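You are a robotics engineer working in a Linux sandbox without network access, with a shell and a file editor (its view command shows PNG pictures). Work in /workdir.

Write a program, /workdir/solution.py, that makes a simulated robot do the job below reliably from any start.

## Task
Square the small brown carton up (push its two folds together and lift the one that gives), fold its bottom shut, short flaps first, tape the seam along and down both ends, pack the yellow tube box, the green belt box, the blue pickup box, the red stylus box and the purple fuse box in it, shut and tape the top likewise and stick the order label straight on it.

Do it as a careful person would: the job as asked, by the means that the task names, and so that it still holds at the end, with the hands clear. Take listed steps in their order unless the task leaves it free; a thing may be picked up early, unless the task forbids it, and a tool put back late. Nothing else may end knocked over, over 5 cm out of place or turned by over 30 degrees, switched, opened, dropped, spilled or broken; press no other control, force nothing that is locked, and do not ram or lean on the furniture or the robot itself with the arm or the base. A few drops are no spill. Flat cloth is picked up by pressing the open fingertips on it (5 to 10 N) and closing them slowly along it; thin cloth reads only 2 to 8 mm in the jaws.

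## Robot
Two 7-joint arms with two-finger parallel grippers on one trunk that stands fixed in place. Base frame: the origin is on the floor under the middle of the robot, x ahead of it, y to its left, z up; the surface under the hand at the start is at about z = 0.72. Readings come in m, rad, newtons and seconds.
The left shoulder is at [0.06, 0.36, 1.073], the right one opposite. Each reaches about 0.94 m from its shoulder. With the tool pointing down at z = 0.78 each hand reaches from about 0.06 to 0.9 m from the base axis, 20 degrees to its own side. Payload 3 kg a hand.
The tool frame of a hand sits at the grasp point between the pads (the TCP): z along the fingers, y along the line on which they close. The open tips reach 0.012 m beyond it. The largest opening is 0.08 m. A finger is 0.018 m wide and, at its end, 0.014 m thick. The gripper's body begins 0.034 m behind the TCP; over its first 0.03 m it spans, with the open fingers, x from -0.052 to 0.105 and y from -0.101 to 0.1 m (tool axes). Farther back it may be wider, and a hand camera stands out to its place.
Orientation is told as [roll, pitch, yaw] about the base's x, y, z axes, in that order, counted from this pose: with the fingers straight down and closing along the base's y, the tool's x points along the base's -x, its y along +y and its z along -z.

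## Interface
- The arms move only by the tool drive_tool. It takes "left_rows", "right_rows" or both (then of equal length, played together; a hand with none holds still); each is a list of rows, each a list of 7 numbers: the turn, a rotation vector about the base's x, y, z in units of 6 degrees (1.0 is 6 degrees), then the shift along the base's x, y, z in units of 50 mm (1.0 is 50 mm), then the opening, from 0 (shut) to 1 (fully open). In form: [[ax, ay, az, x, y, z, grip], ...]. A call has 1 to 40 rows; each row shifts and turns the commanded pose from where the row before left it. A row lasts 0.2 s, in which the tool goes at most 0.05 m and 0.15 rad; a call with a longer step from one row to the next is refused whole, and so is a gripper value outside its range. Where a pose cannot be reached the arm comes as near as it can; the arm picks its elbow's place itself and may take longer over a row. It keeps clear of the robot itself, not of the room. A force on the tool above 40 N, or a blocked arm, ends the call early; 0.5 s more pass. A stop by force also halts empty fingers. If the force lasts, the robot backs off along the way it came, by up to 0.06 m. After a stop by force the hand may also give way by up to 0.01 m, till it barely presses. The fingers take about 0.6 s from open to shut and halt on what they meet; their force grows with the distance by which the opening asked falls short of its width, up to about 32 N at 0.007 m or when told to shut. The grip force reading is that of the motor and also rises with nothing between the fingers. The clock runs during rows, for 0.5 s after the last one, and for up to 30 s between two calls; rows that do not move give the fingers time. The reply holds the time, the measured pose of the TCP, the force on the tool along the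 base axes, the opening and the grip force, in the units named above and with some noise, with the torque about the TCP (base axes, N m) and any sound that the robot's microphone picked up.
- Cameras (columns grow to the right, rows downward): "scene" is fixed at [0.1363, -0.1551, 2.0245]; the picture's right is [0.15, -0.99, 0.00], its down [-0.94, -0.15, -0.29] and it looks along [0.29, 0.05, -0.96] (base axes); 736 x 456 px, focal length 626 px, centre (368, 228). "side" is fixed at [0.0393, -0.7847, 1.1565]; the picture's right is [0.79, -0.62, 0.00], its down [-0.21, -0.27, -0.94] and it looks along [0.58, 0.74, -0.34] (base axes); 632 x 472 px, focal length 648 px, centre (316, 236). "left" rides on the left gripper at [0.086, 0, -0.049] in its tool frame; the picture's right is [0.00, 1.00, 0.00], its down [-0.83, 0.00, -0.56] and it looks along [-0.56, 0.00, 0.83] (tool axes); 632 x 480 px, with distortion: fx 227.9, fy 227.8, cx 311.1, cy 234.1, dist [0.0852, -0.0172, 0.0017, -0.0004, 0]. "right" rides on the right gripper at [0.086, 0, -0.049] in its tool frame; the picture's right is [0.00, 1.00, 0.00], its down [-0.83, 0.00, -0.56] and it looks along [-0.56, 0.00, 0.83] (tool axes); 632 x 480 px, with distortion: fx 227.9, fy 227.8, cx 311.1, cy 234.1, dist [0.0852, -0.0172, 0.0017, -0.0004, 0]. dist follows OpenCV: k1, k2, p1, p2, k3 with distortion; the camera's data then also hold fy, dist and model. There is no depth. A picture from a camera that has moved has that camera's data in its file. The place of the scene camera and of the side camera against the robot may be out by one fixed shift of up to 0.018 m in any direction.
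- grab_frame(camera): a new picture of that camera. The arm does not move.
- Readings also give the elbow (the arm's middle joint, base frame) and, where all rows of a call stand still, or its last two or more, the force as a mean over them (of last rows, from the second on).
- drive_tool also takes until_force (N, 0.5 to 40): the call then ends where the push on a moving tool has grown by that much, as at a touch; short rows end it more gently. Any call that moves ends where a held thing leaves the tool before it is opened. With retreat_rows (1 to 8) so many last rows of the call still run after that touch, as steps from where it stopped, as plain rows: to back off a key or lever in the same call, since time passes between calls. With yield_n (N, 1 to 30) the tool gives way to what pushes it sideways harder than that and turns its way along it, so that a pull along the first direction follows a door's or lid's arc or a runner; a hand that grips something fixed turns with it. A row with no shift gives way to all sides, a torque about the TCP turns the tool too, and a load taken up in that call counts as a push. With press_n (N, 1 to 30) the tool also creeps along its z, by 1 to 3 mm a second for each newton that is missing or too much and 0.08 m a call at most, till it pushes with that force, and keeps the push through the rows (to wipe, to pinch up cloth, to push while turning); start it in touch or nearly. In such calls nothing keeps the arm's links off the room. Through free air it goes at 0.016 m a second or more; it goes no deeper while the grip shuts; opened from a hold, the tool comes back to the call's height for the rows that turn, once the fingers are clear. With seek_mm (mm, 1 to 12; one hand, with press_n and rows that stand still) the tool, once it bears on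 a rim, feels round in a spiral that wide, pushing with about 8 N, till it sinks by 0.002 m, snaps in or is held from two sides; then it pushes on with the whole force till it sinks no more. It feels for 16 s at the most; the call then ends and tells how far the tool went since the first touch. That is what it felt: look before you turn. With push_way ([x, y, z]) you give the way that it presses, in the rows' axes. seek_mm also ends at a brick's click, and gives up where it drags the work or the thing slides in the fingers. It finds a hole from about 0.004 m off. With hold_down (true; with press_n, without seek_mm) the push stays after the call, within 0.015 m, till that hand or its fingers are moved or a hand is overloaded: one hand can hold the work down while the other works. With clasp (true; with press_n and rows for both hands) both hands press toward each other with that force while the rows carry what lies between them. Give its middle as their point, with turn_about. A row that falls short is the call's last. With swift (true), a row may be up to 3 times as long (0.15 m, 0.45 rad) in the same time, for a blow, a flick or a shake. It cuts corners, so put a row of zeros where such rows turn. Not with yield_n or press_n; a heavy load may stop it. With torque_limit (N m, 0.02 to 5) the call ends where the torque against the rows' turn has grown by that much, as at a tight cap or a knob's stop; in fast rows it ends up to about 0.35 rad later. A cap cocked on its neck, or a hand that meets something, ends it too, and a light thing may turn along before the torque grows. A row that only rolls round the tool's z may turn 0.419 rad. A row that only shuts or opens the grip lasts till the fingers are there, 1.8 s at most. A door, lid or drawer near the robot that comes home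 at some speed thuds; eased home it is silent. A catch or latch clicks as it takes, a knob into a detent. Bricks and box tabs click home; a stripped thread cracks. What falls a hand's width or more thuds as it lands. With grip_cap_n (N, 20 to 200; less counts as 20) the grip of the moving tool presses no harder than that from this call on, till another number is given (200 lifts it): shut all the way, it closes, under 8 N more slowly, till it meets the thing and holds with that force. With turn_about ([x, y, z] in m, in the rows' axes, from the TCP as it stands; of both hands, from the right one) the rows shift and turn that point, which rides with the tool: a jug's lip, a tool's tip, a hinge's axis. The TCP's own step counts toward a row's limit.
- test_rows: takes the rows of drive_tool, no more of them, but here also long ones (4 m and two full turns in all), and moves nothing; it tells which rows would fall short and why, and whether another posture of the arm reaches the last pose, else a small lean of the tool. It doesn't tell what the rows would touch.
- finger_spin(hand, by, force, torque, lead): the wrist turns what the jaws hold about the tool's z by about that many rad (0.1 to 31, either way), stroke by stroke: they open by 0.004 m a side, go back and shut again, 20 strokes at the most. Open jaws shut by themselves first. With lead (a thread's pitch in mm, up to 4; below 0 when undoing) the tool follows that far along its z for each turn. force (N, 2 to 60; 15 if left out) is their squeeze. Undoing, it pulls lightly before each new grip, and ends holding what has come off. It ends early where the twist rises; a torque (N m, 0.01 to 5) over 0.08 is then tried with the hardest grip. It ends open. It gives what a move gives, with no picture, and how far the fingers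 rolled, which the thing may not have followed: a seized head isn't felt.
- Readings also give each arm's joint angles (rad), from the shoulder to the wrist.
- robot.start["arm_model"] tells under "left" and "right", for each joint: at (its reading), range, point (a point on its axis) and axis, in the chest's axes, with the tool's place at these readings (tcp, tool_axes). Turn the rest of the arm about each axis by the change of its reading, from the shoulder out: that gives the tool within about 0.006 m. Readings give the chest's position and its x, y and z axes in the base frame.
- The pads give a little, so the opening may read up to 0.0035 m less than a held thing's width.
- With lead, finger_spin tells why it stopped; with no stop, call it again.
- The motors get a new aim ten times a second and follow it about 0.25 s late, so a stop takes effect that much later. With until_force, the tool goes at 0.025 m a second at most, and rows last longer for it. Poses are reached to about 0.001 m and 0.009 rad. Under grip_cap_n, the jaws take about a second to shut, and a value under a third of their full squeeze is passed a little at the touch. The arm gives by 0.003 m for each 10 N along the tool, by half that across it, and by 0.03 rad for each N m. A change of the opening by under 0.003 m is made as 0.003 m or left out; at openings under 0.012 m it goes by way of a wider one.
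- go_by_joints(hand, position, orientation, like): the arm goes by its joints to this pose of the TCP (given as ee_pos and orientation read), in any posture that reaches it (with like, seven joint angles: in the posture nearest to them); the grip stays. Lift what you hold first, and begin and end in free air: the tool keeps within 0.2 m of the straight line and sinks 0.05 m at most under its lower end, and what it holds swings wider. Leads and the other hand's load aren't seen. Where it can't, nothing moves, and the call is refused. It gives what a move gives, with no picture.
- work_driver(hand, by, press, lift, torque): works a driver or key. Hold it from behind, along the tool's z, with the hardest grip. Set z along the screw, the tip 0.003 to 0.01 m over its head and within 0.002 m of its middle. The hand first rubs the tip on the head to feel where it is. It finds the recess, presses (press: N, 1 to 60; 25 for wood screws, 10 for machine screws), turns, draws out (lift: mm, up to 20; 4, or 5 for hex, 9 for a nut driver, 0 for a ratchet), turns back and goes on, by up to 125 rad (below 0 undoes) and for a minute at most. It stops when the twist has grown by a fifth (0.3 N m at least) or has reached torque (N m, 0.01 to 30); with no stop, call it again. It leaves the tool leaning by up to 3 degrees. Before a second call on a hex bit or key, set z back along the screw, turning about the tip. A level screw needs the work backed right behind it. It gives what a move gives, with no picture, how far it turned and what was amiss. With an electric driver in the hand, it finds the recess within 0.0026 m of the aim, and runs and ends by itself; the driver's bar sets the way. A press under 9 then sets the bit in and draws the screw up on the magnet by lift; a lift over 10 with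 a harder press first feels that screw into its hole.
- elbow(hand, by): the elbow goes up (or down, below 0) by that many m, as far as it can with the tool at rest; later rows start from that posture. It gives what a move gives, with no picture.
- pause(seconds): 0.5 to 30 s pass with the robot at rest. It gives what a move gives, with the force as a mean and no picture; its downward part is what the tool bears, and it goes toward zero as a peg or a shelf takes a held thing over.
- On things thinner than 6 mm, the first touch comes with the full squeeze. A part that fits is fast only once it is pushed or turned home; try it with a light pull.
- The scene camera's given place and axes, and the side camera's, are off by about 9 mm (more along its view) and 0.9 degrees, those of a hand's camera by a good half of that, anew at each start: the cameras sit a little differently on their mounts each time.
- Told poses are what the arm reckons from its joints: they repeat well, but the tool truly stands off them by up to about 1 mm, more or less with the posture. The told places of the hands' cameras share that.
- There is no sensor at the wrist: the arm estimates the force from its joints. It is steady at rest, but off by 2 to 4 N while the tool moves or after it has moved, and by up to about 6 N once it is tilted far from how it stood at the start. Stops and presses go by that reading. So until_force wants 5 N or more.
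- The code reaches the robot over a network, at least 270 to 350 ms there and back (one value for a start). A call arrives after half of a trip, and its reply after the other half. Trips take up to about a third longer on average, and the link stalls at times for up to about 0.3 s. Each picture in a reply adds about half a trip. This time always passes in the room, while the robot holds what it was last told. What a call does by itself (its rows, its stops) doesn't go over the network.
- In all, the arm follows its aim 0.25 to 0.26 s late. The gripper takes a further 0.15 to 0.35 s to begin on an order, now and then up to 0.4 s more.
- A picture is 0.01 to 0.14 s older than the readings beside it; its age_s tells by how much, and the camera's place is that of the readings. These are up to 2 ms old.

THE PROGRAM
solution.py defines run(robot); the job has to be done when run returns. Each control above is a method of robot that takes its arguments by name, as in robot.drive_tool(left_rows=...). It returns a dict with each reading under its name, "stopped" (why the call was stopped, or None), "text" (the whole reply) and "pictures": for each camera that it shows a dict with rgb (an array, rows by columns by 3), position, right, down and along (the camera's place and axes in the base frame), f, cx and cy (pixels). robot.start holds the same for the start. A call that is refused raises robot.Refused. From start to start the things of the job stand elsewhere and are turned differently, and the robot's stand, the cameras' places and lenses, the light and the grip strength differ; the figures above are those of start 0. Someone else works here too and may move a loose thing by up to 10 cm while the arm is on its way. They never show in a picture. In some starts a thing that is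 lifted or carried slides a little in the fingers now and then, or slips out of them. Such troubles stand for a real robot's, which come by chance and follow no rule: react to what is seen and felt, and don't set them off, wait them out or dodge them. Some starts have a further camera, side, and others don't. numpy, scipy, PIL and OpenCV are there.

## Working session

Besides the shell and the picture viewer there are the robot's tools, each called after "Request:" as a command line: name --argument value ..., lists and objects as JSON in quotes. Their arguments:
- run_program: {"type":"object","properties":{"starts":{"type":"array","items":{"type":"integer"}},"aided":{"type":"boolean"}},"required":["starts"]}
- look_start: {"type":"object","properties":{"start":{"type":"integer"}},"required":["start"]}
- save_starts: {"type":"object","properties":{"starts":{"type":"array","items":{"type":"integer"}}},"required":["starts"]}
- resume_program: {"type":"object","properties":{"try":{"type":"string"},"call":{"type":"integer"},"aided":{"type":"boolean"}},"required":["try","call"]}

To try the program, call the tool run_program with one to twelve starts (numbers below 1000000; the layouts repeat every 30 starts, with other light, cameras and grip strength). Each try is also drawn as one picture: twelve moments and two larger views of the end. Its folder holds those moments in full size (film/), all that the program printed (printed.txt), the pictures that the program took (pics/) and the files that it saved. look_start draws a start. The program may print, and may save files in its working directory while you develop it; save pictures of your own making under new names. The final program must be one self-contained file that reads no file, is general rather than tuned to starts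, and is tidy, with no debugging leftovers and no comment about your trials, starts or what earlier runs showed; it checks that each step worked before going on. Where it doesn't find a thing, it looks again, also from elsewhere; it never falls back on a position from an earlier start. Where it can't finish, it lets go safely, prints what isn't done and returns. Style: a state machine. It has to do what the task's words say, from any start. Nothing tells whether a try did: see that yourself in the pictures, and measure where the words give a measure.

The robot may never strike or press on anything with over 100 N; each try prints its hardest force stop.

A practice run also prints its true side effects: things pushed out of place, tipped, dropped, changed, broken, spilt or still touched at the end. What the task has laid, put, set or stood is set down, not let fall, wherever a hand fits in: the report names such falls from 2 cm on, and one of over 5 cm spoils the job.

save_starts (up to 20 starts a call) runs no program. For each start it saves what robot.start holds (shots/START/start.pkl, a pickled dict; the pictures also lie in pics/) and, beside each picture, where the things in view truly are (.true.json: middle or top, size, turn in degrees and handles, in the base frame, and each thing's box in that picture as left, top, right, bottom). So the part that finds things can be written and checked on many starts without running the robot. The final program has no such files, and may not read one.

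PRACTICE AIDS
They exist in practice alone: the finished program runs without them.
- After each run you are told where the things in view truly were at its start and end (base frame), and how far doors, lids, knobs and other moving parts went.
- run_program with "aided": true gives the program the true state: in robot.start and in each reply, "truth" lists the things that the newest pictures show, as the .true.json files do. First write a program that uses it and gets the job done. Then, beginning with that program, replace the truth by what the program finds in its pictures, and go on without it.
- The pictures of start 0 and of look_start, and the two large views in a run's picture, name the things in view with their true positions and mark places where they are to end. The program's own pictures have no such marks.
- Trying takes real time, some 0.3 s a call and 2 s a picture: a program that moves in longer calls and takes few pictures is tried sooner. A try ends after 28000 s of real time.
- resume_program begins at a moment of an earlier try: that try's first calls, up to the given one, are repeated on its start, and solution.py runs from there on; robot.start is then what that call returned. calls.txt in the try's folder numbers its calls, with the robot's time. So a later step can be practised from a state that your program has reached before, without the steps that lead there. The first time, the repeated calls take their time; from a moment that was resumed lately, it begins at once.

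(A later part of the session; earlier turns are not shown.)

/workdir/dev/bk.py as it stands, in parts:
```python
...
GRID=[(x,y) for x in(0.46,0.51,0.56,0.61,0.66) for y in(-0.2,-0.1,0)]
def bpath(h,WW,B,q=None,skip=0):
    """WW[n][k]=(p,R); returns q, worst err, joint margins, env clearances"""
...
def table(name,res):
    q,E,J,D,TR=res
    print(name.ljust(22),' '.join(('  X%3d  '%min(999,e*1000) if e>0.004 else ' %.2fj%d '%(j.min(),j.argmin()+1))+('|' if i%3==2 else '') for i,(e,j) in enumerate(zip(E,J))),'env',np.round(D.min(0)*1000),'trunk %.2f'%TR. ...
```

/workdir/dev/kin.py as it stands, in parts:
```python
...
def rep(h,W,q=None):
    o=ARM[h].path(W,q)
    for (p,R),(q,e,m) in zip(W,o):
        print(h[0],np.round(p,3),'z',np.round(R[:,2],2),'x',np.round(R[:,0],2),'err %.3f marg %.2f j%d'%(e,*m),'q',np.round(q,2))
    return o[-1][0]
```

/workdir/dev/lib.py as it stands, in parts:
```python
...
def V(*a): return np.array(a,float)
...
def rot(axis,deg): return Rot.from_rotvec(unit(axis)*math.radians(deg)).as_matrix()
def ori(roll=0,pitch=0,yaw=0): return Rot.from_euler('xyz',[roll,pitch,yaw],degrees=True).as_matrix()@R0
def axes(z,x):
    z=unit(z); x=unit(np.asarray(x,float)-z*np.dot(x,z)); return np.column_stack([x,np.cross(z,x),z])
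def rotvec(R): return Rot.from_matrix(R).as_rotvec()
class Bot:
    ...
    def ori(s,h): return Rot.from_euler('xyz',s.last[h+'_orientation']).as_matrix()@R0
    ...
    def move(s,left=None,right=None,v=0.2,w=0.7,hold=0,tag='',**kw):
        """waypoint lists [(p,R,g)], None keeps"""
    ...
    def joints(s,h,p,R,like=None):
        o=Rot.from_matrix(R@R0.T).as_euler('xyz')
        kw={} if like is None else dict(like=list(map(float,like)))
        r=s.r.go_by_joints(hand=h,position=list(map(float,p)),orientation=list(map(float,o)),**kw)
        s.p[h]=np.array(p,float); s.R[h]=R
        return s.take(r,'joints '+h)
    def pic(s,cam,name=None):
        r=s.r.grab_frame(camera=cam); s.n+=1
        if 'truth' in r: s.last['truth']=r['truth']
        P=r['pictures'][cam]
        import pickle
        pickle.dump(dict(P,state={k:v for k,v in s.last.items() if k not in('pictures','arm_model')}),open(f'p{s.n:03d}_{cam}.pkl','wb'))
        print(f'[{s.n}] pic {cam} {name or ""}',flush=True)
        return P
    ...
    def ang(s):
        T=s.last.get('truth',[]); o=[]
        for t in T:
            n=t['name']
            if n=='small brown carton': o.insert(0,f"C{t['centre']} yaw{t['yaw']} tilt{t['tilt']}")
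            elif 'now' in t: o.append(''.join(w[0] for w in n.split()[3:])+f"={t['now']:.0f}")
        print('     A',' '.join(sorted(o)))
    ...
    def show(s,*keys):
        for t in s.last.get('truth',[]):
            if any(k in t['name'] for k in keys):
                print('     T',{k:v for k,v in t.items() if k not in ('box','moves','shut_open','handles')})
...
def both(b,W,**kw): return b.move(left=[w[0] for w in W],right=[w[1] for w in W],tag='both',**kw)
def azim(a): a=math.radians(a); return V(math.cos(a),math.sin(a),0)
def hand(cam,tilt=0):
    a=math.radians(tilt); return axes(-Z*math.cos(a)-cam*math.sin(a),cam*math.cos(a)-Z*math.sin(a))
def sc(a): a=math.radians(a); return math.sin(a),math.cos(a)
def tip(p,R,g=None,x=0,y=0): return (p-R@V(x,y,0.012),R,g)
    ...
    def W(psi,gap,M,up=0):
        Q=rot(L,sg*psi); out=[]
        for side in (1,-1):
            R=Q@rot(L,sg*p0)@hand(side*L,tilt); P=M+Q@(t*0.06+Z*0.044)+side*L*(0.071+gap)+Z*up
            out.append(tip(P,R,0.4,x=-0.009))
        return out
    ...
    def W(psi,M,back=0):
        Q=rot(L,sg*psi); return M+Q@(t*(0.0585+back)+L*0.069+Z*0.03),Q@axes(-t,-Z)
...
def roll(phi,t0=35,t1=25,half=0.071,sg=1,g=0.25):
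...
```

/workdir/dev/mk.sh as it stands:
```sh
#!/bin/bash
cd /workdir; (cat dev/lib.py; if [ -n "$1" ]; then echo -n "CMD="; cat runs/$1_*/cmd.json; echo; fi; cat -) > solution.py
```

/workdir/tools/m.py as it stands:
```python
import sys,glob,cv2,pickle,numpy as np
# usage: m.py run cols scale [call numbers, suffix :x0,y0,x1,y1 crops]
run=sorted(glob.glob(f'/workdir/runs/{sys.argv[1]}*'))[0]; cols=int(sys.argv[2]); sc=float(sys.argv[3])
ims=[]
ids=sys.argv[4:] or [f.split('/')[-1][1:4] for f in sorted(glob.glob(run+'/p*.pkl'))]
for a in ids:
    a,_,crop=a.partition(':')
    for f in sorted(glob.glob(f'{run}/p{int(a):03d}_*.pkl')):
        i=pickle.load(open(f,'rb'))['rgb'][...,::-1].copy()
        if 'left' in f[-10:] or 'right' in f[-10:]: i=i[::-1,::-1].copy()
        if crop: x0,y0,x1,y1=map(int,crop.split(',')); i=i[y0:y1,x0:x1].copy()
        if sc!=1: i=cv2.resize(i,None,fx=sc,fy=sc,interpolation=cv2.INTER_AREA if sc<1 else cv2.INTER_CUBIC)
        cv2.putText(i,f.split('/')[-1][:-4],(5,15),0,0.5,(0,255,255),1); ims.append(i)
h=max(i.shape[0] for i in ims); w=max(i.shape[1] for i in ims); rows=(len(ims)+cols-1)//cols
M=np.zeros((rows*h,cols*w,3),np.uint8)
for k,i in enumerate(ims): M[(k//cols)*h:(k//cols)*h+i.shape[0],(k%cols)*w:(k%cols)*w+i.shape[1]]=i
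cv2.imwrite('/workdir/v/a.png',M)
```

```bash
cd /workdir; cut -c1-260 runs/037_start0/printed.txt | head -48
```

```text
[1] both left+right rows=10 real=19.8 t=174.6 stop=None 
     l p=[0.4773, -0.0314, 0.9823] e=[-1.4  1.1 -4.7] er=[ 0.1 -0.1 -0. ] F=[0.8, 0.3, -0.4] T=[0.13, 0.2, 0.05] w=0.08 gf=0.0 q=[-0.07, 0.262, 0.859, 2.08, -0.255, 0.904, -0.396]
     r p=[0.6055, -0.3975, 1.1159] e=[ 0.2  0.2 -0.1] er=[-0.2  0.1  0.2] F=[2.0, 4.1, -5.4] T=[0.18, 0.03, 0.35] w=0.0218 gf=31.6 q=[1.864, -0.81, -2.04, 1.714, 0.696, 1.737, -2.009]
[2] right right rows=27 real=45.7 t=180.8 stop=None 
     r p=[0.5905, -0.5216, 0.7758] e=[ 0.5 -0.6  0.3] er=[ 0.6 -0.  -0.3] F=[0.8, 2.7, -3.3] T=[-0.27, -0.25, 0.21] w=0.0218 gf=31.6 q=[2.199, -0.672, -2.545, 2.129, -0.712, 0.55, 0.187]
[3] right right rows=4 real=9.2 t=182.6 stop=None 
     r p=[0.5901, -0.5224, 0.7757] e=[ 0.1 -1.4  0.2] er=[ 0.3 -0.  -0.3] F=[-0.27, 1.64, -0.39] T=[-0.26, -0.11, 0.09] w=0.0399 gf=0.2 q=[2.203, -0.672, -2.55, 2.129, -0.719, 0.55, 0.192]
[4] both left+right rows=8 real=10.1 t=185.8 stop=None 
     l p=[0.514, -0.1774, 0.9052] e=[-1.   0.6 -5.8] er=[ 0.2  0.2 -0. ] F=[-0.2, 0.3, -0.1] T=[-0.12, -0.15, 0.08] w=0.08 gf=0.0 q=[0.354, 0.778, 0.661, 1.524, -0.527, 1.03, -0.171]
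     r p=[0.5498, -0.4518, 1.0003] e=[-0.2 -1.8  0.3] er=[ 0.3 -0.  -0.3] F=[1.7, 2.0, -1.3] T=[-0.26, 0.1, 0.12] w=0.0399 gf=0.1 q=[1.829, 0.127, -2.026, 2.328, 0.157, 0.876, -0.297]
[5] pic scene 
     A C[0.528, -0.244, 0.841] yaw14.0 tilt90 bbf=90 bw=92 fbf=90 ftf=1 lbf=90 ltf=-0 lw=88
     pose [ 0.5142 -0.1763  0.841 ] 104.0 2.5
[6] left left rows=4 real=7.6 t=188.0 stop=None 
     l p=[0.5142, -0.1791, 0.8983] e=[-0.8 -1.1  2.3] er=[-0.1 -0.   0. ] F=[-0.7, -0.4, 14.1] T=[0.07, 0.06, 0.1] w=0.08 gf=0.0 q=[0.36, 0.791, 0.653, 1.525, -0.534, 1.011, -0.166]
[7] left left rows=6 real=12.9 t=190.0 stop=None 
     l p=[0.5177, -0.1722, 0.8982] e=[-2.3 -2.2  2.2] er=[ 0.1 -0.1  0.6] F=[-4.1, -2.2, 14.0] T=[-0.16, -0.08, 0.52] w=0.08 gf=0.1 q=[0.323, 0.796, 0.688, 1.538, -0.564, 1.016, -0.394]
[8] left left rows=3 real=7.3 t=191.6 stop=None 
     l p=[0.5186, -0.169, 0.9735] e=[-1.4  1.  -5.5] er=[ 0.5  0.1 -0.1] F=[-0.8, -0.1, -0.3] T=[-0.15, -0.06, 0.11] w=0.08 gf=0.1 q=[0.298, 0.696, 0.733, 1.497, -0.494, 1.147, -0.449]
[9] pic scene 
     A C[0.528, -0.24, 0.841] yaw13.0 tilt90 bbf=90 bw=92 fbf=90 ftf=-1 lbf=90 ltf=-0 lw=88
     pose [ 0.5154 -0.1721  0.841 ] 103.0 2.5
[10] both left+right rows=21 real=15.7 t=197.3 stop=stopped in row 21 (right hand): the force on the tool passed its limit at 40 N (the readings are from after the stop); the commanded pose is now the measured one ['stopped in row 21 (right hand): the force on
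     l p=[0.4914, -0.0725, 0.8477] e=[-2.   4.1  5.8] er=[ 0.7  0.1 -0.2] F=[2.3, -0.7, -1.9] T=[-0.31, 0.07, 0.02] w=0.0195 gf=0.1 q=[-0.314, 1.014, 0.953, 2.33, -0.255, -0.389, -0.948]
     r p=[0.5384, -0.2726, 0.8529] e=[ 0.9 -5.  11. ] er=[-0.5  0.4 -0.3] F=[-0.5, 5.1, 3.2] T=[-0.42, -0.11, 0.12] w=0.0199 gf=0.1 q=[2.251, -0.583, -2.328, 2.25, 0.609, 0.925, -2.367]
[11] both left+right rows=6 real=12.9 t=199.4 stop=None 
     l p=[0.4963, -0.089, 0.8415] e=[-0.3  1.7 -0.4] er=[ 0.3  0.1 -0.2] F=[-0.64, 4.83, -0.77] T=[-0.3, -0.01, 0.09] w=0.0195 gf=0.1 q=[-0.265, 1.045, 0.939, 2.274, -0.25, -0.387, -0.948]
     r p=[0.5352, -0.2564, 0.8412] e=[ 1.  -3.  -0.7] er=[0.6 0.  0.1] F=[0.44, -2.18, 1.02] T=[-0.15, -0.19, 0.12] w=0.0199 gf=0.0 q=[2.262, -0.63, -2.314, 2.257, 0.613, 0.88, -2.382]
[12] pic side 
     A C[0.528, -0.241, 0.841] yaw13.0 tilt90 bbf=90 bw=92 fbf=90 ftf=0 lbf=90 ltf=-0 lw=88
[13] both left+right rows=5 real=12.9 t=202.5 stop=None 
     l p=[0.496, -0.0912, 0.9068] e=[-0.6 -0.5 -0.1] er=[ 0.2  0.1 -0.3] F=[0.6, -0.1, -1.5] T=[-0.21, 0.11, 0.19] w=0.0195 gf=0.1 q=[-0.34, 0.899, 1.049, 2.328, -0.215, -0.314, -0.869]
     r p=[0.5353, -0.2525, 0.908] e=[1.1 0.9 1.1] er=[0.7 0.  0.5] F=[-0.3, 4.3, -2.6] T=[-0.09, -0.02, 0.1] w=0.0199 gf=0.1 q=[2.173, -0.463, -2.208, 2.279, 0.679, 1.007, -2.337]
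     A C[0.528, -0.241, 0.841] yaw13.0 tilt90 bbf=90 bw=92 fbf=90 ftf=0 lbf=90 ltf=-0 lw=88
[14] both left+right rows=17 real=14.1 t=206.8 stop=None 
     l p=[0.4972, -0.0943, 0.9296] e=[-0.1 -0.6 -0.4] er=[-0.1 -0.1  0.1] F=[1.7, -0.8, -0.6] T=[-0.27, 0.1, 0.06] w=0.0195 gf=0.1 q=[-0.592, 1.73, 1.18, 2.253, -0.82, -0.431, 0.48]
     r p=[0.5342, -0.2498, 0.9303] e=[0.7 0.7 0.3] er=[ 0.3 -0.1 -0.8] F=[-2.0, 4.7, -0.5] T=[0.1, -0.05, -0.05] w=0.0199 gf=0.1 q=[2.264, -0.672, -2.429, 2.136, 0.944, 1.468, -0.969]
[15] pic side 
     A C[0.528, -0.241, 0.841] yaw13.0 tilt90 bbf=90 bw=92 fbf=90 ftf=0 lbf=90 ltf=-0 lw=88
[16] both left+right rows=17 real=11.5 t=210.1 stop=None ['left hand out of reach, approached as far as the arm can: row 10 (row 10: joint 2, 6 at its end (1 is at the shoulder); short by 0.003 m and 0.052 rad)']
     l p=[0.4977, -0.0921, 0.9311] e=[ 1.  -1.1 46. ] er=[ -6.  -34.4  -4.7] F=[0.9, 0.0, -1.5] T=[-0.45, -0.01, -0.04] w=0.0195 gf=0.0 q=[-0.585, 1.724, 1.391, 2.372, 0.052, -0.569, 0.759]
     r p=[0.5336, -0.2521, 0.9325] e=[-0.5  1.  47.4] er=[ 18.2 -26.9   3. ] F=[0.0, 5.2, -1.5] T=[-0.03, -0.06, -0.03] w=0.0199 gf=0.1 q=[2.264, -0.483, -2.416, 2.257, 1.03, 1.306, 0.063]
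[17] pic side 
     A C[0.528, -0.241, 0.841] yaw13.0 tilt90 bbf=90 bw=92 fbf=90 ftf=0 lbf=90 ltf=-0 lw=88
[18] both left+right rows=9 real=21.5 t=213.3 stop=None 
     l p=[0.4963, -0.0893, 0.7863] e=[-0.4  1.7 -0.8] er=[ 0.2 -0.   0.3] F=[-0.4, 5.8, -1.3] T=[-0.26, -0.18, 0.11] w=0.0195 gf=0.1 q=[-0.464, 1.604, 1.157, 2.211, 0.096, -0.449, 1.361]
     r p=[0.5347, -0.2561, 0.7872] e=[ 0.6 -3.   0.1] er=[-0.5  0.1  0.1] F=[1.1, -1.7, -1.6] T=[-0.03, 0.01, 0.22] w=0.0199 gf=0.1 q=[2.346, -0.817, -2.45, 2.149, 0.658, 0.953, 0.632]
     A C[0.529, -0.241, 0.841] yaw13.0 tilt90 bbf=90 bw=92 fbf=90 ftf=1 lbf=90 ltf=-0 lw=88
```

View /workdir/runs/037_start0/film.png

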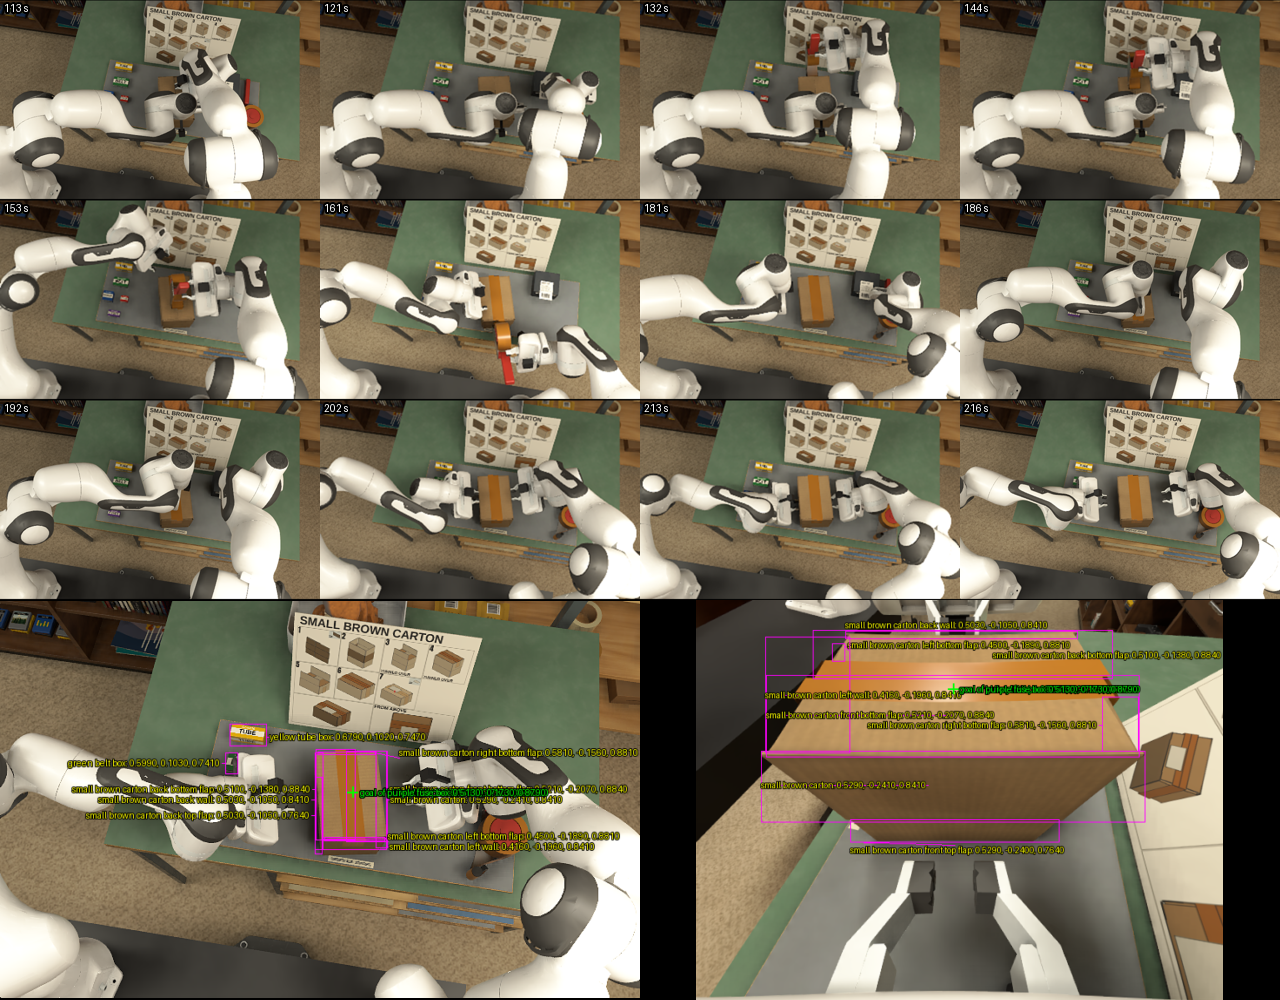

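```bash
cd /workdir; python3 tools/m.py 037 2 1 12 15 17 20; ls runs/037_start0/film; sed -n '/^\[10\]/p' runs/037_start0/printed.txt | cut -c200-700
```

```text
00_113s.png
01_121s.png
02_132s.png
03_144s.png
04_153s.png
05_161s.png
06_181s.png
07_186s.png
08_192s.png
09_202s.png
10_213s.png
11_216s.png
e measured one ['stopped in row 21 (right hand): the force on the tool passed its limit at 40 N (the readings are from after the stop); the commanded pose is now the measured one']
```

View /workdir/v/a.png

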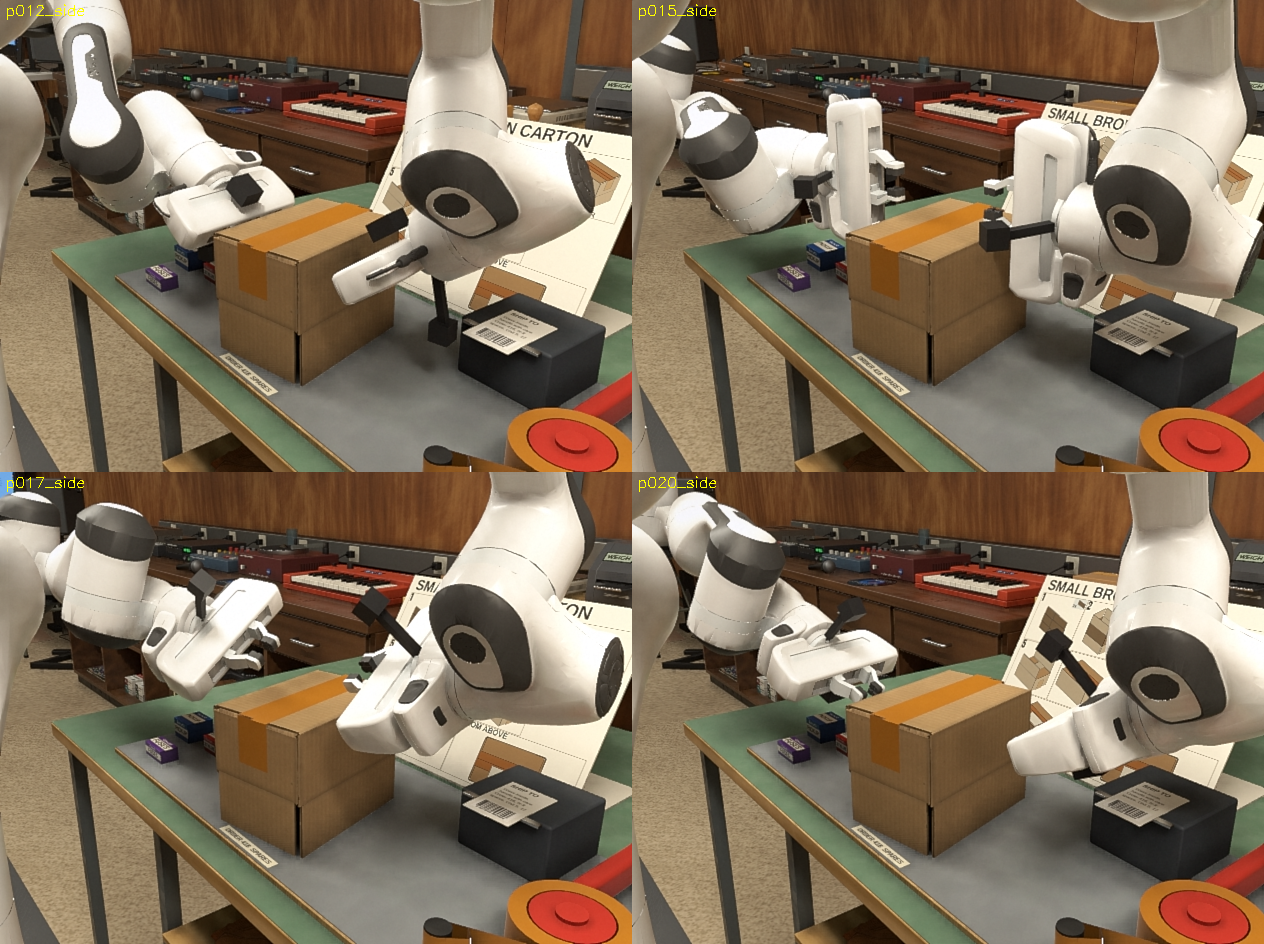

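```bash
cd /workdir; dev/mk.sh 037 <<'E'
def run(robot):
    b=Bot(robot)
    c=V(0.5154,-0.1721,0); W=roll(103)
    def go(gap,z,tau,v=0.02):
        both(b,[W(0,gap,c+Z*z,tau)],v=v,w=0.4,hold=2); print('   ---',gap,z,tau); b.ang()
    go(-0.0025,0.843,35)
    go(-0.0025,0.835,35)
    go(-0.005,0.835,35)
    go(-0.005,0.845,35)
    go(-0.005,0.835,35)
    go(0.005,0.845,35); go(0.005,0.845,12); go(-0.0025,0.845,12)
    go(-0.0025,0.855,12)
    go(-0.0025,0.845,12)
    go(0.005,0.852,12); go(0.005,0.852,0); go(-0.0025,0.852,0)
    go(-0.0025,0.862,0)
    go(-0.0025,0.852,0)
E
```

```text
(no output)
```

Request:
resume_program --try "runs/037_start0" --call 77 --aided true

```text
start 0: the program ran to its end; ended at 227 s after 15 calls; force stops 1, the hardest at 40 N; side effects: sc carton back is still touched; picture: runs/038_start0/film.png
truly, at the start (base frame, m): small brown carton middle [0.528, -0.084, 0.732], turned -90.0 degrees; yellow tube box middle [0.679, 0.102, 0.747], turned -90.0 degrees; small brown carton inside top [0.491, -0.084, 0.801], turned -90.0 degrees; green belt box middle [0.599, 0.103, 0.741], turned -90.0 degrees; blue pickup box middle [0.514, 0.148, 0.747], turned -90.0 degrees; red stylus box middle [0.513, 0.068, 0.743], turned -90.0 degrees; purple fuse box middle [0.434, 0.104, 0.741], turned -90.0 degrees; order label middle [0.614, -0.41, 0.805], turned -90.0 degrees; small brown carton back wall middle [0.527, -0.219, 0.74], turned to 178.0 degrees (shut 90.0, open 0.0); small brown carton back top flap middle [0.604, -0.22, 0.74], turned to 0.0 degrees (shut 90.0, open 0.0); small brown carton right wall middle [0.527, -0.252, 0.734], turned to 2.0 degrees (shut 90.0, open 0.0); small brown carton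 right top flap middle [0.6, -0.252, 0.734], turned to -0.0 degrees (shut 90.0, open 0.0); packing job board middle [0.552, -0.202, 0.725], turned -90.0 degrees; small brown carton back bottom flap middle [0.449, -0.219, 0.74], turned to 0.0 degrees (shut 90.0, open 0.0); small brown carton right bottom flap middle [0.453, -0.251, 0.734], turned to -0.0 degrees (shut 90.0, open 0.0); label feeder middle [0.652, -0.41, 0.767], turned -90.0 degrees
truly, at the end (base frame, m): small brown carton middle [0.527, -0.24, 0.841], turned 13.0 degrees; yellow tube box middle [0.679, 0.102, 0.747], turned -90.0 degrees; small brown carton inside top [0.511, -0.173, 0.879], turned 13.0 degrees; green belt box middle [0.599, 0.103, 0.741], turned -90.0 degrees; blue pickup box middle [0.514, 0.148, 0.747], turned -90.0 degrees; red stylus box middle [0.514, 0.068, 0.743], turned -90.0 degrees; purple fuse box middle [0.444, 0.096, 0.741], turned -89.0 degrees; order label middle [0.614, -0.41, 0.805], turned -90.0 degrees; small brown carton back wall middle [0.5, -0.104, 0.841], turned to 92.5 degrees (shut 90.0, open 0.0); small brown carton back bottom flap middle [0.508, -0.138, 0.884], turned to 90.2 degrees (shut 90.0, open 0.0); small brown carton front bottom flap middle [0.519, -0.207, 0.884], turned to 90.2 degrees (shut 90.0, open 0.0); small brown carton front top flap middle [0.527, -0.24, 0.764], turned to 0.6 degrees (shut 90.0, open 0.0); small brown carton left bottom flap middle [0.448, -0.189, 0.881], turned to 89.9 degrees (shut 90.0, open 0.0); small brown carton right bottom flap middle [0.579, -0.155, 0.881], turned to 89.9 degrees (shut 90.0, open 0.0); small brown carton back top flap middle [0.5, -0.105, 0.764], turned to 1.0 degrees (shut 90.0, open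 0.0); small brown carton left wall middle [0.414, -0.196, 0.841], turned to 87.5 degrees (shut 90.0, open 0.0)
truly, parts that move: small brown carton back wall turns from 90 (shut) to 0 (open) degrees: 178 at the start, 92.5 to 178 on the way, 92.5 at the end; small brown carton back top flap turns from 90 (shut) to 0 (open) degrees: 0 at the start, -0.2 to 2.3 on the way, 1 at the end; small brown carton right wall turns from 90 (shut) to 0 (open) degrees: 2 at the start, 2 to 87.5 on the way, 87.5 at the end; small brown carton right top flap turns from 90 (shut) to 0 (open) degrees: -0 at the start, -0 to -0 on the way, -0 at the end; small brown carton back bottom flap turns from 90 (shut) to 0 (open) degrees: 0 at the start, 0 to 90.3 on the way, 90.2 at the end; small brown carton right bottom flap turns from 90 (shut) to 0 (open) degrees: -0 at the start, -0 to 90 on the way, 89.9 at the end; small brown carton left bottom flap turns from 90 (shut) to 0 (open) degrees: 90 at the start, 89.9 to 90 on the way, 89.9 at the end; small brown carton front bottom flap turns from 90 (shut) to 0 (open) degrees: 90.3 at the start, 90.2 to 90.3 on the way, 90.2 at the end
=0.0199 gf=0.1
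   --- 0.005 0.852 0
     A C[0.528, -0.24, 0.841] yaw13.0 tilt90 bbf=90 btf=1 bw=92 fbf=90 ftf=1 lbf=90 lw=88 rbf=90 rw=88
[13] both left+right rows=4 real=8.3 t=223.1 stop=stopped in row 2 (left hand): the arm was blocked (hand on something outside); the commanded pose is now the measured one ['the left wrist leant on something, up to 38 N', 'hardest press of base, trunk or arm so far: 36 N', 'stopped in row 2 (left hand): the arm was blocked (hand on something outside); the commanded pose is now the measured one']
     l p=[0.4946, -0.0888, 0.859] e=[-2.7  4.9  7. ] er=[ 1.9  0.3 -0.2] F=[0.9, -2.0, -1.5] T=[-0.3, 0.03, 0.17] w=0.0195 gf=0.1
     r p=[0.5355, -0.2573, 0.853] e=[ 2.  -6.8  1. ] er=[-1.4 -0.6  0.5] F=[1.0, 4.9, -1.7] T=[0.12, -0.12, 0.35] w=0.0199 gf=0.1
   --- -0.0025 0.852 0
     A C[0.528, -0.24, 0.841] yaw13.0 tilt90 bbf=90 btf=1 bw=92 fbf=90 ftf=1 lbf=90 lw=88 rbf=90 rw=88
[14] both left+right rows=5 real=10.9 t=224.5 stop=stopped in row 3 (left hand): the arm was blocked (hand on something outside); the commanded pose is now the measured one ['the left wrist leant on something, up to 43 N', 'hardest press of base, trunk or arm so far: 42 N', 'stopped in row 3 (left hand): the arm was blocked (hand on something outside); the commanded pose is now the measured one']
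     l p=[0.495, -0.091, 0.8643] e=[-2.3  2.7  2.3] er=[ 0.5 -0.1 -0.3] F=[1.5, -0.6, -1.3] T=[-0.28, -0.03, -0.11] w=0.0195 gf=0.0
     r p=[0.5346, -0.2534, 0.8564] e=[ 1.1 -2.9 -5.6] er=[-1.  -0.6  0.4] F=[-1.5, 6.1, -1.7] T=[0.16, 0.0, 0.11] w=0.0199 gf=0.1
   --- -0.0025 0.862 0
     A C[0.527, -0.24, 0.842] yaw13.0 tilt90 bbf=90 btf=1 bw=92 fbf=90 ftf=1 lbf=90 lw=88 rbf=90 rw=88
[15] both left+right rows=6 real=15.6 t=226.5 stop=stopped in row 2 (left hand): the arm was blocked (hand on something outside); the commanded pose is now the measured one ['the left wrist leant on something, up to 36 N', 'hardest press of base, trunk or arm so far: 42 N', 'stopped in row 2 (left hand): the arm was blocked (hand on something outside); the commanded pose is now the measured one']
     l p=[0.4875, -0.0925, 0.8747] e=[-9.8  1.2 22.7] er=[ 0.4 -0.  -0.4] F=[2.4, -0.6, -0.7] T=[-0.14, 0.02, -0.23] w=0.0195 gf=0.1
     r p=[0.5351, -0.2537, 0.8561] e=[ 1.6 -3.2  4.1] er=[-1.1 -0.7  0.3] F=[0.6, 4.8, -1.6] T=[0.2, 0.01, 0.25] w=0.0199 gf=0.1
   --- -0.0025 0.852 0
     A C[0.527, -0.24, 0.841] yaw13.0 tilt90 bbf=90 btf=1 bw=92 fbf=90 ftf=1 lbf=90 lw=88 rbf=90 rw=88
```

```bash
cd /workdir; sed 's/ w=0.*//; s/ bbf.*//' runs/038_start0/printed.txt | grep -v '^\[' | cut -c1-150
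```

```text
     l p=[0.4964, -0.089, 0.8494] e=[-0.2  1.7 -0.5] er=[ 0.3  0.1 -0.2] F=[-0.96, 5.36, -1.04] T=[-0.29, -0.06, 0.09]
     r p=[0.5349, -0.2567, 0.8492] e=[ 0.7 -3.2 -0.7] er=[0.8 0.1 0.1] F=[1.27, -2.35, -0.53] T=[0.06, -0.05, 0.09]
   --- -0.0025 0.843 35
     A C[0.528, -0.241, 0.841] yaw13.0 tilt90
     l p=[0.4967, -0.0888, 0.8413] e=[ 0.1  1.9 -0.6] er=[ 0.3  0.1 -0.1] F=[-0.74, 5.4, -0.5] T=[-0.06, -0.11, 0.1]
     r p=[0.5355, -0.2565, 0.8412] e=[ 1.3 -3.  -0.7] er=[0.8 0.1 0.1] F=[0.96, -2.32, -1.37] T=[-0.16, -0.13, 0.15]
   --- -0.0025 0.835 35
     A C[0.528, -0.241, 0.842] yaw13.0 tilt90
     l p=[0.4973, -0.0894, 0.8414] e=[ 0.1  3.8 -0.5] er=[ 0.3  0.1 -0.1] F=[-1.87, 10.29, -0.44] T=[-0.16, 0.03, -0.04]
     r p=[0.5354, -0.2572, 0.8418] e=[ 1.8 -6.2 -0.1] er=[ 0.6 -0.   0.1] F=[2.23, -5.98, -1.0] T=[-0.23, -0.04, 0.25]
   --- -0.005 0.835 35
     A C[0.528, -0.242, 0.842] yaw13.0 tilt90
     l p=[0.4974, -0.0894, 0.8509] e=[ 0.2  3.8 -1. ] er=[ 0.3  0.1 -0.1] F=[-3.01, 10.92, -1.77] T=[-0.31, -0.03, 0.09]
     r p=[0.5359, -0.257, 0.8513] e=[ 2.3 -6.  -0.6] er=[ 0.6 -0.   0.1] F=[2.41, -8.05, -1.71] T=[-0.04, -0.08, 0.01]
   --- -0.005 0.845 35
     A C[0.528, -0.242, 0.842] yaw13.0 tilt90
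     l p=[0.4976, -0.0895, 0.8414] e=[ 0.4  3.7 -0.5] er=[ 0.3  0.1 -0.1] F=[-2.57, 10.57, -0.2] T=[-0.12, -0.05, 0.17]
     r p=[0.5363, -0.257, 0.8419] e=[ 2.7 -6.   0. ] er=[0.6 0.  0. ] F=[2.92, -7.8, -0.65] T=[-0.13, -0.1, 0.08]
   --- -0.005 0.835 35
     A C[0.528, -0.242, 0.841] yaw13.0 tilt90
     l p=[0.4944, -0.0844, 0.8517] e=[-0.5 -1.  -0.2] er=[ 0.2  0.  -0.3] F=[-0.24, -0.03, -1.3] T=[-0.37, -0.14, 0.15]
     r p=[0.5364, -0.2605, 0.8526] e=[0.5 0.3 0.7] er=[0.7 0.  0.4] F=[-0.76, 3.13, -2.29] T=[-0.13, -0.01, 0.13]
   --- 0.005 0.845 35
     A C[0.529, -0.241, 0.841] yaw13.0 tilt90
     l p=[0.495, -0.0848, 0.8478] e=[-0.2 -0.   0.3] er=[ 0.1 -0.3 -0.4] F=[1.15, -0.75, -0.74] T=[-0.24, -0.26, 0.0]
     r p=[0.5361, -0.2591, 0.8481] e=[0.5 0.3 0.6] er=[ 0.8 -0.1  0.4] F=[0.26, 3.47, -0.22] T=[0.02, -0.09, 0.06]
   --- 0.005 0.845 12
     A C[0.529, -0.241, 0.841] yaw13.0 tilt90
     l p=[0.4973, -0.0901, 0.8474] e=[ 0.4  2.  -0.1] er=[-0.  -0.3 -0.1] F=[-0.85, 5.68, -0.82] T=[-0.32, -0.19, 0.27]
     r p=[0.5358, -0.2551, 0.8483] e=[ 1.9 -3.   0.8] er=[ 0.7 -0.2  0.1] F=[0.74, -3.18, 0.92] T=[0.02, -0.15, 0.13]
   --- -0.0025 0.845 12
     A C[0.529, -0.241, 0.841] yaw13.0 tilt90
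     l p=[0.497, -0.09, 0.8563] e=[ 0.1  2.1 -1.2] er=[ 0.1 -0.2 -0. ] F=[-0.15, 6.76, -1.96] T=[-0.25, -0.09, 0.16]
     r p=[0.5359, -0.255, 0.8579] e=[ 2.  -2.9  0.4] er=[ 0.7 -0.1  0.2] F=[-0.1, -2.76, -2.14] T=[0.17, -0.06, 0.06]
   --- -0.0025 0.855 12
     A C[0.529, -0.241, 0.851] yaw13.0 tilt90
     l p=[0.4967, -0.0897, 0.8474] e=[-0.2  2.4 -0.1] er=[-0.  -0.2 -0. ] F=[-0.78, 6.33, -1.24] T=[-0.32, 0.05, 0.29]
     r p=[0.5351, -0.2547, 0.8482] e=[ 1.2 -2.6  0.7] er=[ 0.7 -0.2  0.1] F=[0.51, -1.14, 0.58] T=[0.18, -0.04, 0.1]
   --- -0.0025 0.845 12
     A C[0.528, -0.241, 0.841] yaw13.0 tilt90
     l p=[0.4949, -0.0849, 0.8543] e=[-0.3 -0.1 -0.2] er=[ 0.1 -0.2 -0.2] F=[1.08, -0.74, -1.62] T=[-0.16, -0.01, 0.2]
     r p=[0.5357, -0.259, 0.8547] e=[0.1 0.4 0.2] er=[ 0.8 -0.1  0.3] F=[-0.57, 4.7, -0.29] T=[-0.09, -0.08, 0.02]
   --- 0.005 0.852 12
     A C[0.528, -0.24, 0.841] yaw13.0 tilt90
     l p=[0.4962, -0.0868, 0.8555] e=[ 0.6 -0.4  3.5] er=[ 2.6  0.7 -0.1] F=[0.2, -0.9, -1.0] T=[-0.32, 0.01, 0.34]
     r p=[0.5359, -0.2579, 0.8536] e=[ 0.7 -0.1  1.6] er=[-1.4 -0.5  0.2] F=[-1.0, 3.3, -2.2] T=[0.32, 0.05, 0.1]
   --- 0.005 0.852 0
     A C[0.528, -0.24, 0.841] yaw13.0 tilt90
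     l p=[0.4946, -0.0888, 0.859] e=[-2.7  4.9  7. ] er=[ 1.9  0.3 -0.2] F=[0.9, -2.0, -1.5] T=[-0.3, 0.03, 0.17]
     r p=[0.5355, -0.2573, 0.853] e=[ 2.  -6.8  1. ] er=[-1.4 -0.6  0.5] F=[1.0, 4.9, -1.7] T=[0.12, -0.12, 0.35]
   --- -0.0025 0.852 0
     A C[0.528, -0.24, 0.841] yaw13.0 tilt90
     l p=[0.495, -0.091, 0.8643] e=[-2.3  2.7  2.3] er=[ 0.5 -0.1 -0.3] F=[1.5, -0.6, -1.3] T=[-0.28, -0.03, -0.11]
     r p=[0.5346, -0.2534, 0.8564] e=[ 1.1 -2.9 -5.6] er=[-1.  -0.6  0.4] F=[-1.5, 6.1, -1.7] T=[0.16, 0.0, 0.11]
   --- -0.0025 0.862 0
     A C[0.527, -0.24, 0.842] yaw13.0 tilt90
     l p=[0.4875, -0.0925, 0.8747] e=[-9.8  1.2 22.7] er=[ 0.4 -0.  -0.4] F=[2.4, -0.6, -0.7] T=[-0.14, 0.02, -0.23]
     r p=[0.5351, -0.2537, 0.8561] e=[ 1.6 -3.2  4.1] er=[-1.1 -0.7  0.3] F=[0.6, 4.8, -1.6] T=[0.2, 0.01, 0.25]
   --- -0.0025 0.852 0
     A C[0.527, -0.24, 0.841] yaw13.0 tilt90
```

```bash
cd /workdir; cat >> dev/lib.py <<'E'
def turnA(phi,p=17):
    """corner pinch of the standing carton; psi = pitch of the carton"""
    L=azim(phi); t=np.cross(Z,L); s,k=sc(p); z=-t*k-Z*s
    def W(psi,M,back=0,yaw=0):
        Q=rot(Z,yaw)@rot(L,psi); return M+Q@(t*0.096+L*0.069-Z*0.0345-z*back),Q@axes(z,Z)
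    return W
def turnB(phi,p=15,cam=1):
    L=azim(phi); t=np.cross(Z,L); s,k=sc(p); z=-t*k-Z*s
    def W(psi,M,back=0,yaw=0):
        Q=rot(Z,yaw)@rot(L,psi); return M+Q@(t*0.068+L*0.069+Z*0.02-z*back),Q@axes(z,Z*cam)
    return W
E
cat > /tmp/c.py <<'E'
from bk import *
B=np.array(GRID)
for phi in(80,95,110,125):
  for dy in(0.02,0.09):
    S=[]
    for b in B:
        c=V(b[0]-0.045,b[1]+dy,0); M=c+Z*0.8085; W=turnA(phi); M2=c+Z*0.834; U=turnB(phi)
        S.append([(V(0.45,b[1]+0.15,1.04),ori(yaw=-90)),W(45,M+Z*0.15,0,0),W(0,M+Z*0.06,0.04),W(0,M,0.04),W(0,M),W(0,M+Z*0.06),W(90,M+Z*0.08),W(90,M2),W(90,M2,0.06),U(0,M2+Z*0.1,0.05),U(0,M2,0.05),U(0,M2),U(0,M2+Z*0.04),U(90,M2+Z*0.04),U(90,M)])
    table(f'phi{phi} dy{dy}',bpath('left',S,B,skip=2))
b=(0.555,-0.2); phi=103; c=V(0.515,-0.172,0); M=c+Z*0.8085; W=turnA(phi); M2=c+Z*0.834; U=turnB(phi)
rep('left',[(V(0.45,b[1]+0.15,1.04),ori(yaw=-90)),W(45,M+Z*0.15,0,0),W(0,M+Z*0.06,0.04),W(0,M),W(90,M+Z*0.08),U(0,M2),U(90,M)])
E
./k /tmp/c.py | cut -c1-220
```

```text
phi80 dy0.02            0.54j4    X 20     X119  |  0.58j4   0.32j4    X 76  |  0.65j4   0.39j4   0.19j4 |  0.55j4   0.44j5   0.22j5 |  -0.08j4   0.39j5   0.17j5 | env [  1. 176.  17. 156.] trunk -0.01
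phi80 dy0.09            0.36j4    X 54     X397  |  0.39j4    X 20     X163  |  0.46j4   0.24j4    X235  |  0.50j5   0.29j5    X265  |  0.45j5   0.23j5    X751  | env [ -4. 219. -18. 105.] trunk -0.03
phi95 dy0.02            0.75j4   0.42j4   0.10j4 |  0.79j4   0.48j4   0.18j4 |  0.83j4   0.53j4   0.28j4 |  0.76j4   0.60j4   0.36j4 |  0.43j4   0.69j4   0.46j4 | env [  5. 182.  54. 170.] trunk -0.02
phi95 dy0.09            0.52j4   0.19j4    X391  |  0.57j4   0.27j4    X440  |  0.62j4   0.35j4   0.00j4 |  0.68j4   0.42j4   0.23j4 |  0.76j4   0.52j4   0.33j4 | env [  5. 236.  -2. 119.] trunk -0.02
phi110 dy0.02           0.84j2   0.57j4   0.28j4 |  0.83j2   0.66j4   0.35j4 |  0.82j2   0.73j4   0.44j4 |  0.79j2   0.81j4   0.53j4 |  0.67j4   0.90j4   0.62j4 | env [  8. 190. 105. 190.] trunk -0.01
phi110 dy0.09           0.67j4   0.36j4   0.07j4 |  0.75j4   0.44j4   0.15j4 |  0.83j4   0.52j4   0.26j4 |  0.91j4   0.62j4   0.35j4 |  0.88j2   0.70j4   0.45j4 | env [  8. 239.  43. 190.] trunk -0.02
phi125 dy0.02           0.65j2   0.64j4   0.37j4 |  0.65j2   0.75j4   0.47j4 |  0.63j2   0.84j2   0.58j4 |  0.60j2   0.82j2   0.71j4 |  0.55j2   0.79j2   0.82j4 | env [  6. 168. 144. 215.] trunk 0.03
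phi125 dy0.09           0.73j4   0.45j4   0.19j4 |  0.80j2   0.55j4   0.30j4 |  0.79j2   0.66j4   0.42j4 |  0.77j2   0.78j4   0.53j4 |  0.73j2   0.90j2   0.64j4 | env [  6. 205.  96. 216.] trunk 0.04
l [ 0.45 -0.05  1.04] z [ 0.  0. -1.] x [-0.  1.  0.] err 0.000 marg 0.97 j4 q [ 0.41  0.09  0.41  2.05 -0.04  1.01 -0.73]
l [ 0.41  -0.126  1.002] z [ 0.46  0.11 -0.88] x [0.86 0.2  0.47] err 0.000 marg 0.97 j4 q [ 0.56  0.2   0.5   2.07 -0.75  0.89 -1.38]
l [ 0.369 -0.135  0.846] z [ 0.93  0.22 -0.29] x [0.28 0.07 0.96] err 0.000 marg 0.93 j4 q [ 1.02  0.67  0.33  2.01 -1.58  1.46 -0.51]
l [ 0.406 -0.126  0.774] z [ 0.93  0.22 -0.29] x [0.28 0.07 0.96] err 0.000 marg 0.89 j2 q [ 1.03  0.84  0.23  1.91 -1.66  1.4  -0.44]
l [ 0.466 -0.113  0.984] z [-0.28 -0.07 -0.96] x [ 0.93  0.22 -0.29] err 0.000 marg 0.99 j4 q [ 0.12  0.52  0.79  1.74 -0.11  1.16 -2.  ]
l [ 0.433 -0.12   0.854] z [ 0.94  0.22 -0.26] x [0.25 0.06 0.97] err 0.000 marg 0.99 j4 q [ 0.98  0.66  0.24  2.   -1.66  1.39 -0.53]
l [ 0.519 -0.1    0.876] z [-0.25 -0.06 -0.97] x [ 0.94  0.22 -0.26] err 0.000 marg 0.96 j2 q [ 0.14  0.76  0.71  1.67 -0.3   1.03 -2.  ]
```

```bash
cd /workdir; dev/mk.sh 037 <<'E'
def test(b,h,W):
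    p,R=b.p[h],b.R[h]; rows=[]
    for q,Q in W:
        rows.append([*map(float,np.degrees(rotvec(Q@R.T))/6),*map(float,(q-p)/0.05),0.5]); p,R=q,Q
    r=b.r.test_rows(**{h+'_rows':rows}); print('   TEST',np.round(W[-1][0],3),r['text'][:420].replace('\n',' '))
def run(robot):
    b=Bot(robot); b.q=True
    b.joints('right',V(0.5,-0.45,1.05),ori(),like=[0.14,0.035,0.086,2.3,0,0.8,0.23])
    for cx,cy,phi in((0.41,-0.03,110),(0.41,-0.1,110),(0.41,0.04,110),(0.41,-0.03,125),(0.36,-0.03,110)):
        M=V(cx,cy,0.8085); W=turnA(phi)
        test(b,'left',[(V(0.45,-0.05,1.04),ori(yaw=-90)),W(45,M+Z*0.15),W(0,M+Z*0.06),W(0,M),W(0,M,0.04)])
    phi=103; c=V(0.5154,-0.1721,0); L=azim(phi); t=np.cross(Z,L); M=c+Z*0.8085; W=turnA(phi); M2=c+Z*0.834; U=turnB(phi)
    print(np.round(rot(L,90)@Z,2),t)
    H=c-t*0.03+Z*0.887; Rh=hand(-L,0)
    b.move(left=[(V(0.40,-0.05,1.04),ori(yaw=-90),0.3),W(45,M+Z*0.15+t*0.05),W(0,M+Z*0.08,0.05),W(0,M+Z*0.015,0.04)],tag='left')
    b.move(left=[W(0,M+Z*0.012,0.035),W(0,M,0.035)],right=[tip(H+Z*0.06,Rh,1),tip(H+Z*0.014,Rh)],v=[0.2,0.08],tag='both')
    b.move(right=[tip(H-Z*0.003,Rh)],v=0.03,hold=1,tag='both'); b.pic('side'); b.pic('left'); b.ang()
    b.move(left=W(0,M,0.01),v=0.04,hold=1,tag='both'); b.ang()
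    b.move(left=W(0,M),v=0.04,hold=1,tag='both'); b.ang()
    b.move(left=(None,None,0),hold=3,tag='both'); b.pic('side'); b.ang()
    b.move(right=[tip(H+Z*0.05,Rh),(V(0.5,-0.45,1.05),)],tag='both'); b.ang()
    b.move(left=[W(0,M+Z*0.05)],v=0.1,hold=1,tag='left'); b.ang()
    b.move(left=[W(45,M+Z*0.08),W(90,M+Z*0.08),W(90,M2+Z*0.012)],hold=1,tag='left'); b.pic('side'); b.ang()
    b.move(left=[W(90,M2)],v=0.03,hold=1,tag='left'); b.ang()
    b.move(left=(None,None,0.3),hold=2,tag='left'); b.ang()
    b.move(left=[W(90,M2,0.05),(*U(30,M2+Z*0.1,0.06),0.6),U(0,M2+Z*0.05,0.06),U(0,M2,0.04)],hold=1,tag='left'); b.pic('side'); b.ang()
    b.move(left=U(0,M2),v=0.08,hold=1,tag='left'); b.ang()
    b.move(left=(None,None,0),hold=3,tag='left'); b.ang()
    b.move(left=[U(0,M2+Z*0.04),U(45,M2+Z*0.05),U(90,M2+Z*0.03),U(90,M+Z*0.012)],hold=1,tag='left'); b.pic('side'); b.ang()
    b.move(left=[U(90,M)],v=0.03,hold=1,tag='left'); b.ang()
    b.move(left=(None,None,0.3),hold=2,tag='left')
    b.move(left=[U(90,M,0.1)],tag='left'); b.pic('side'); b.pic('scene'); b.ang(); b.show('carton')
E
```

```text
(no output)
```

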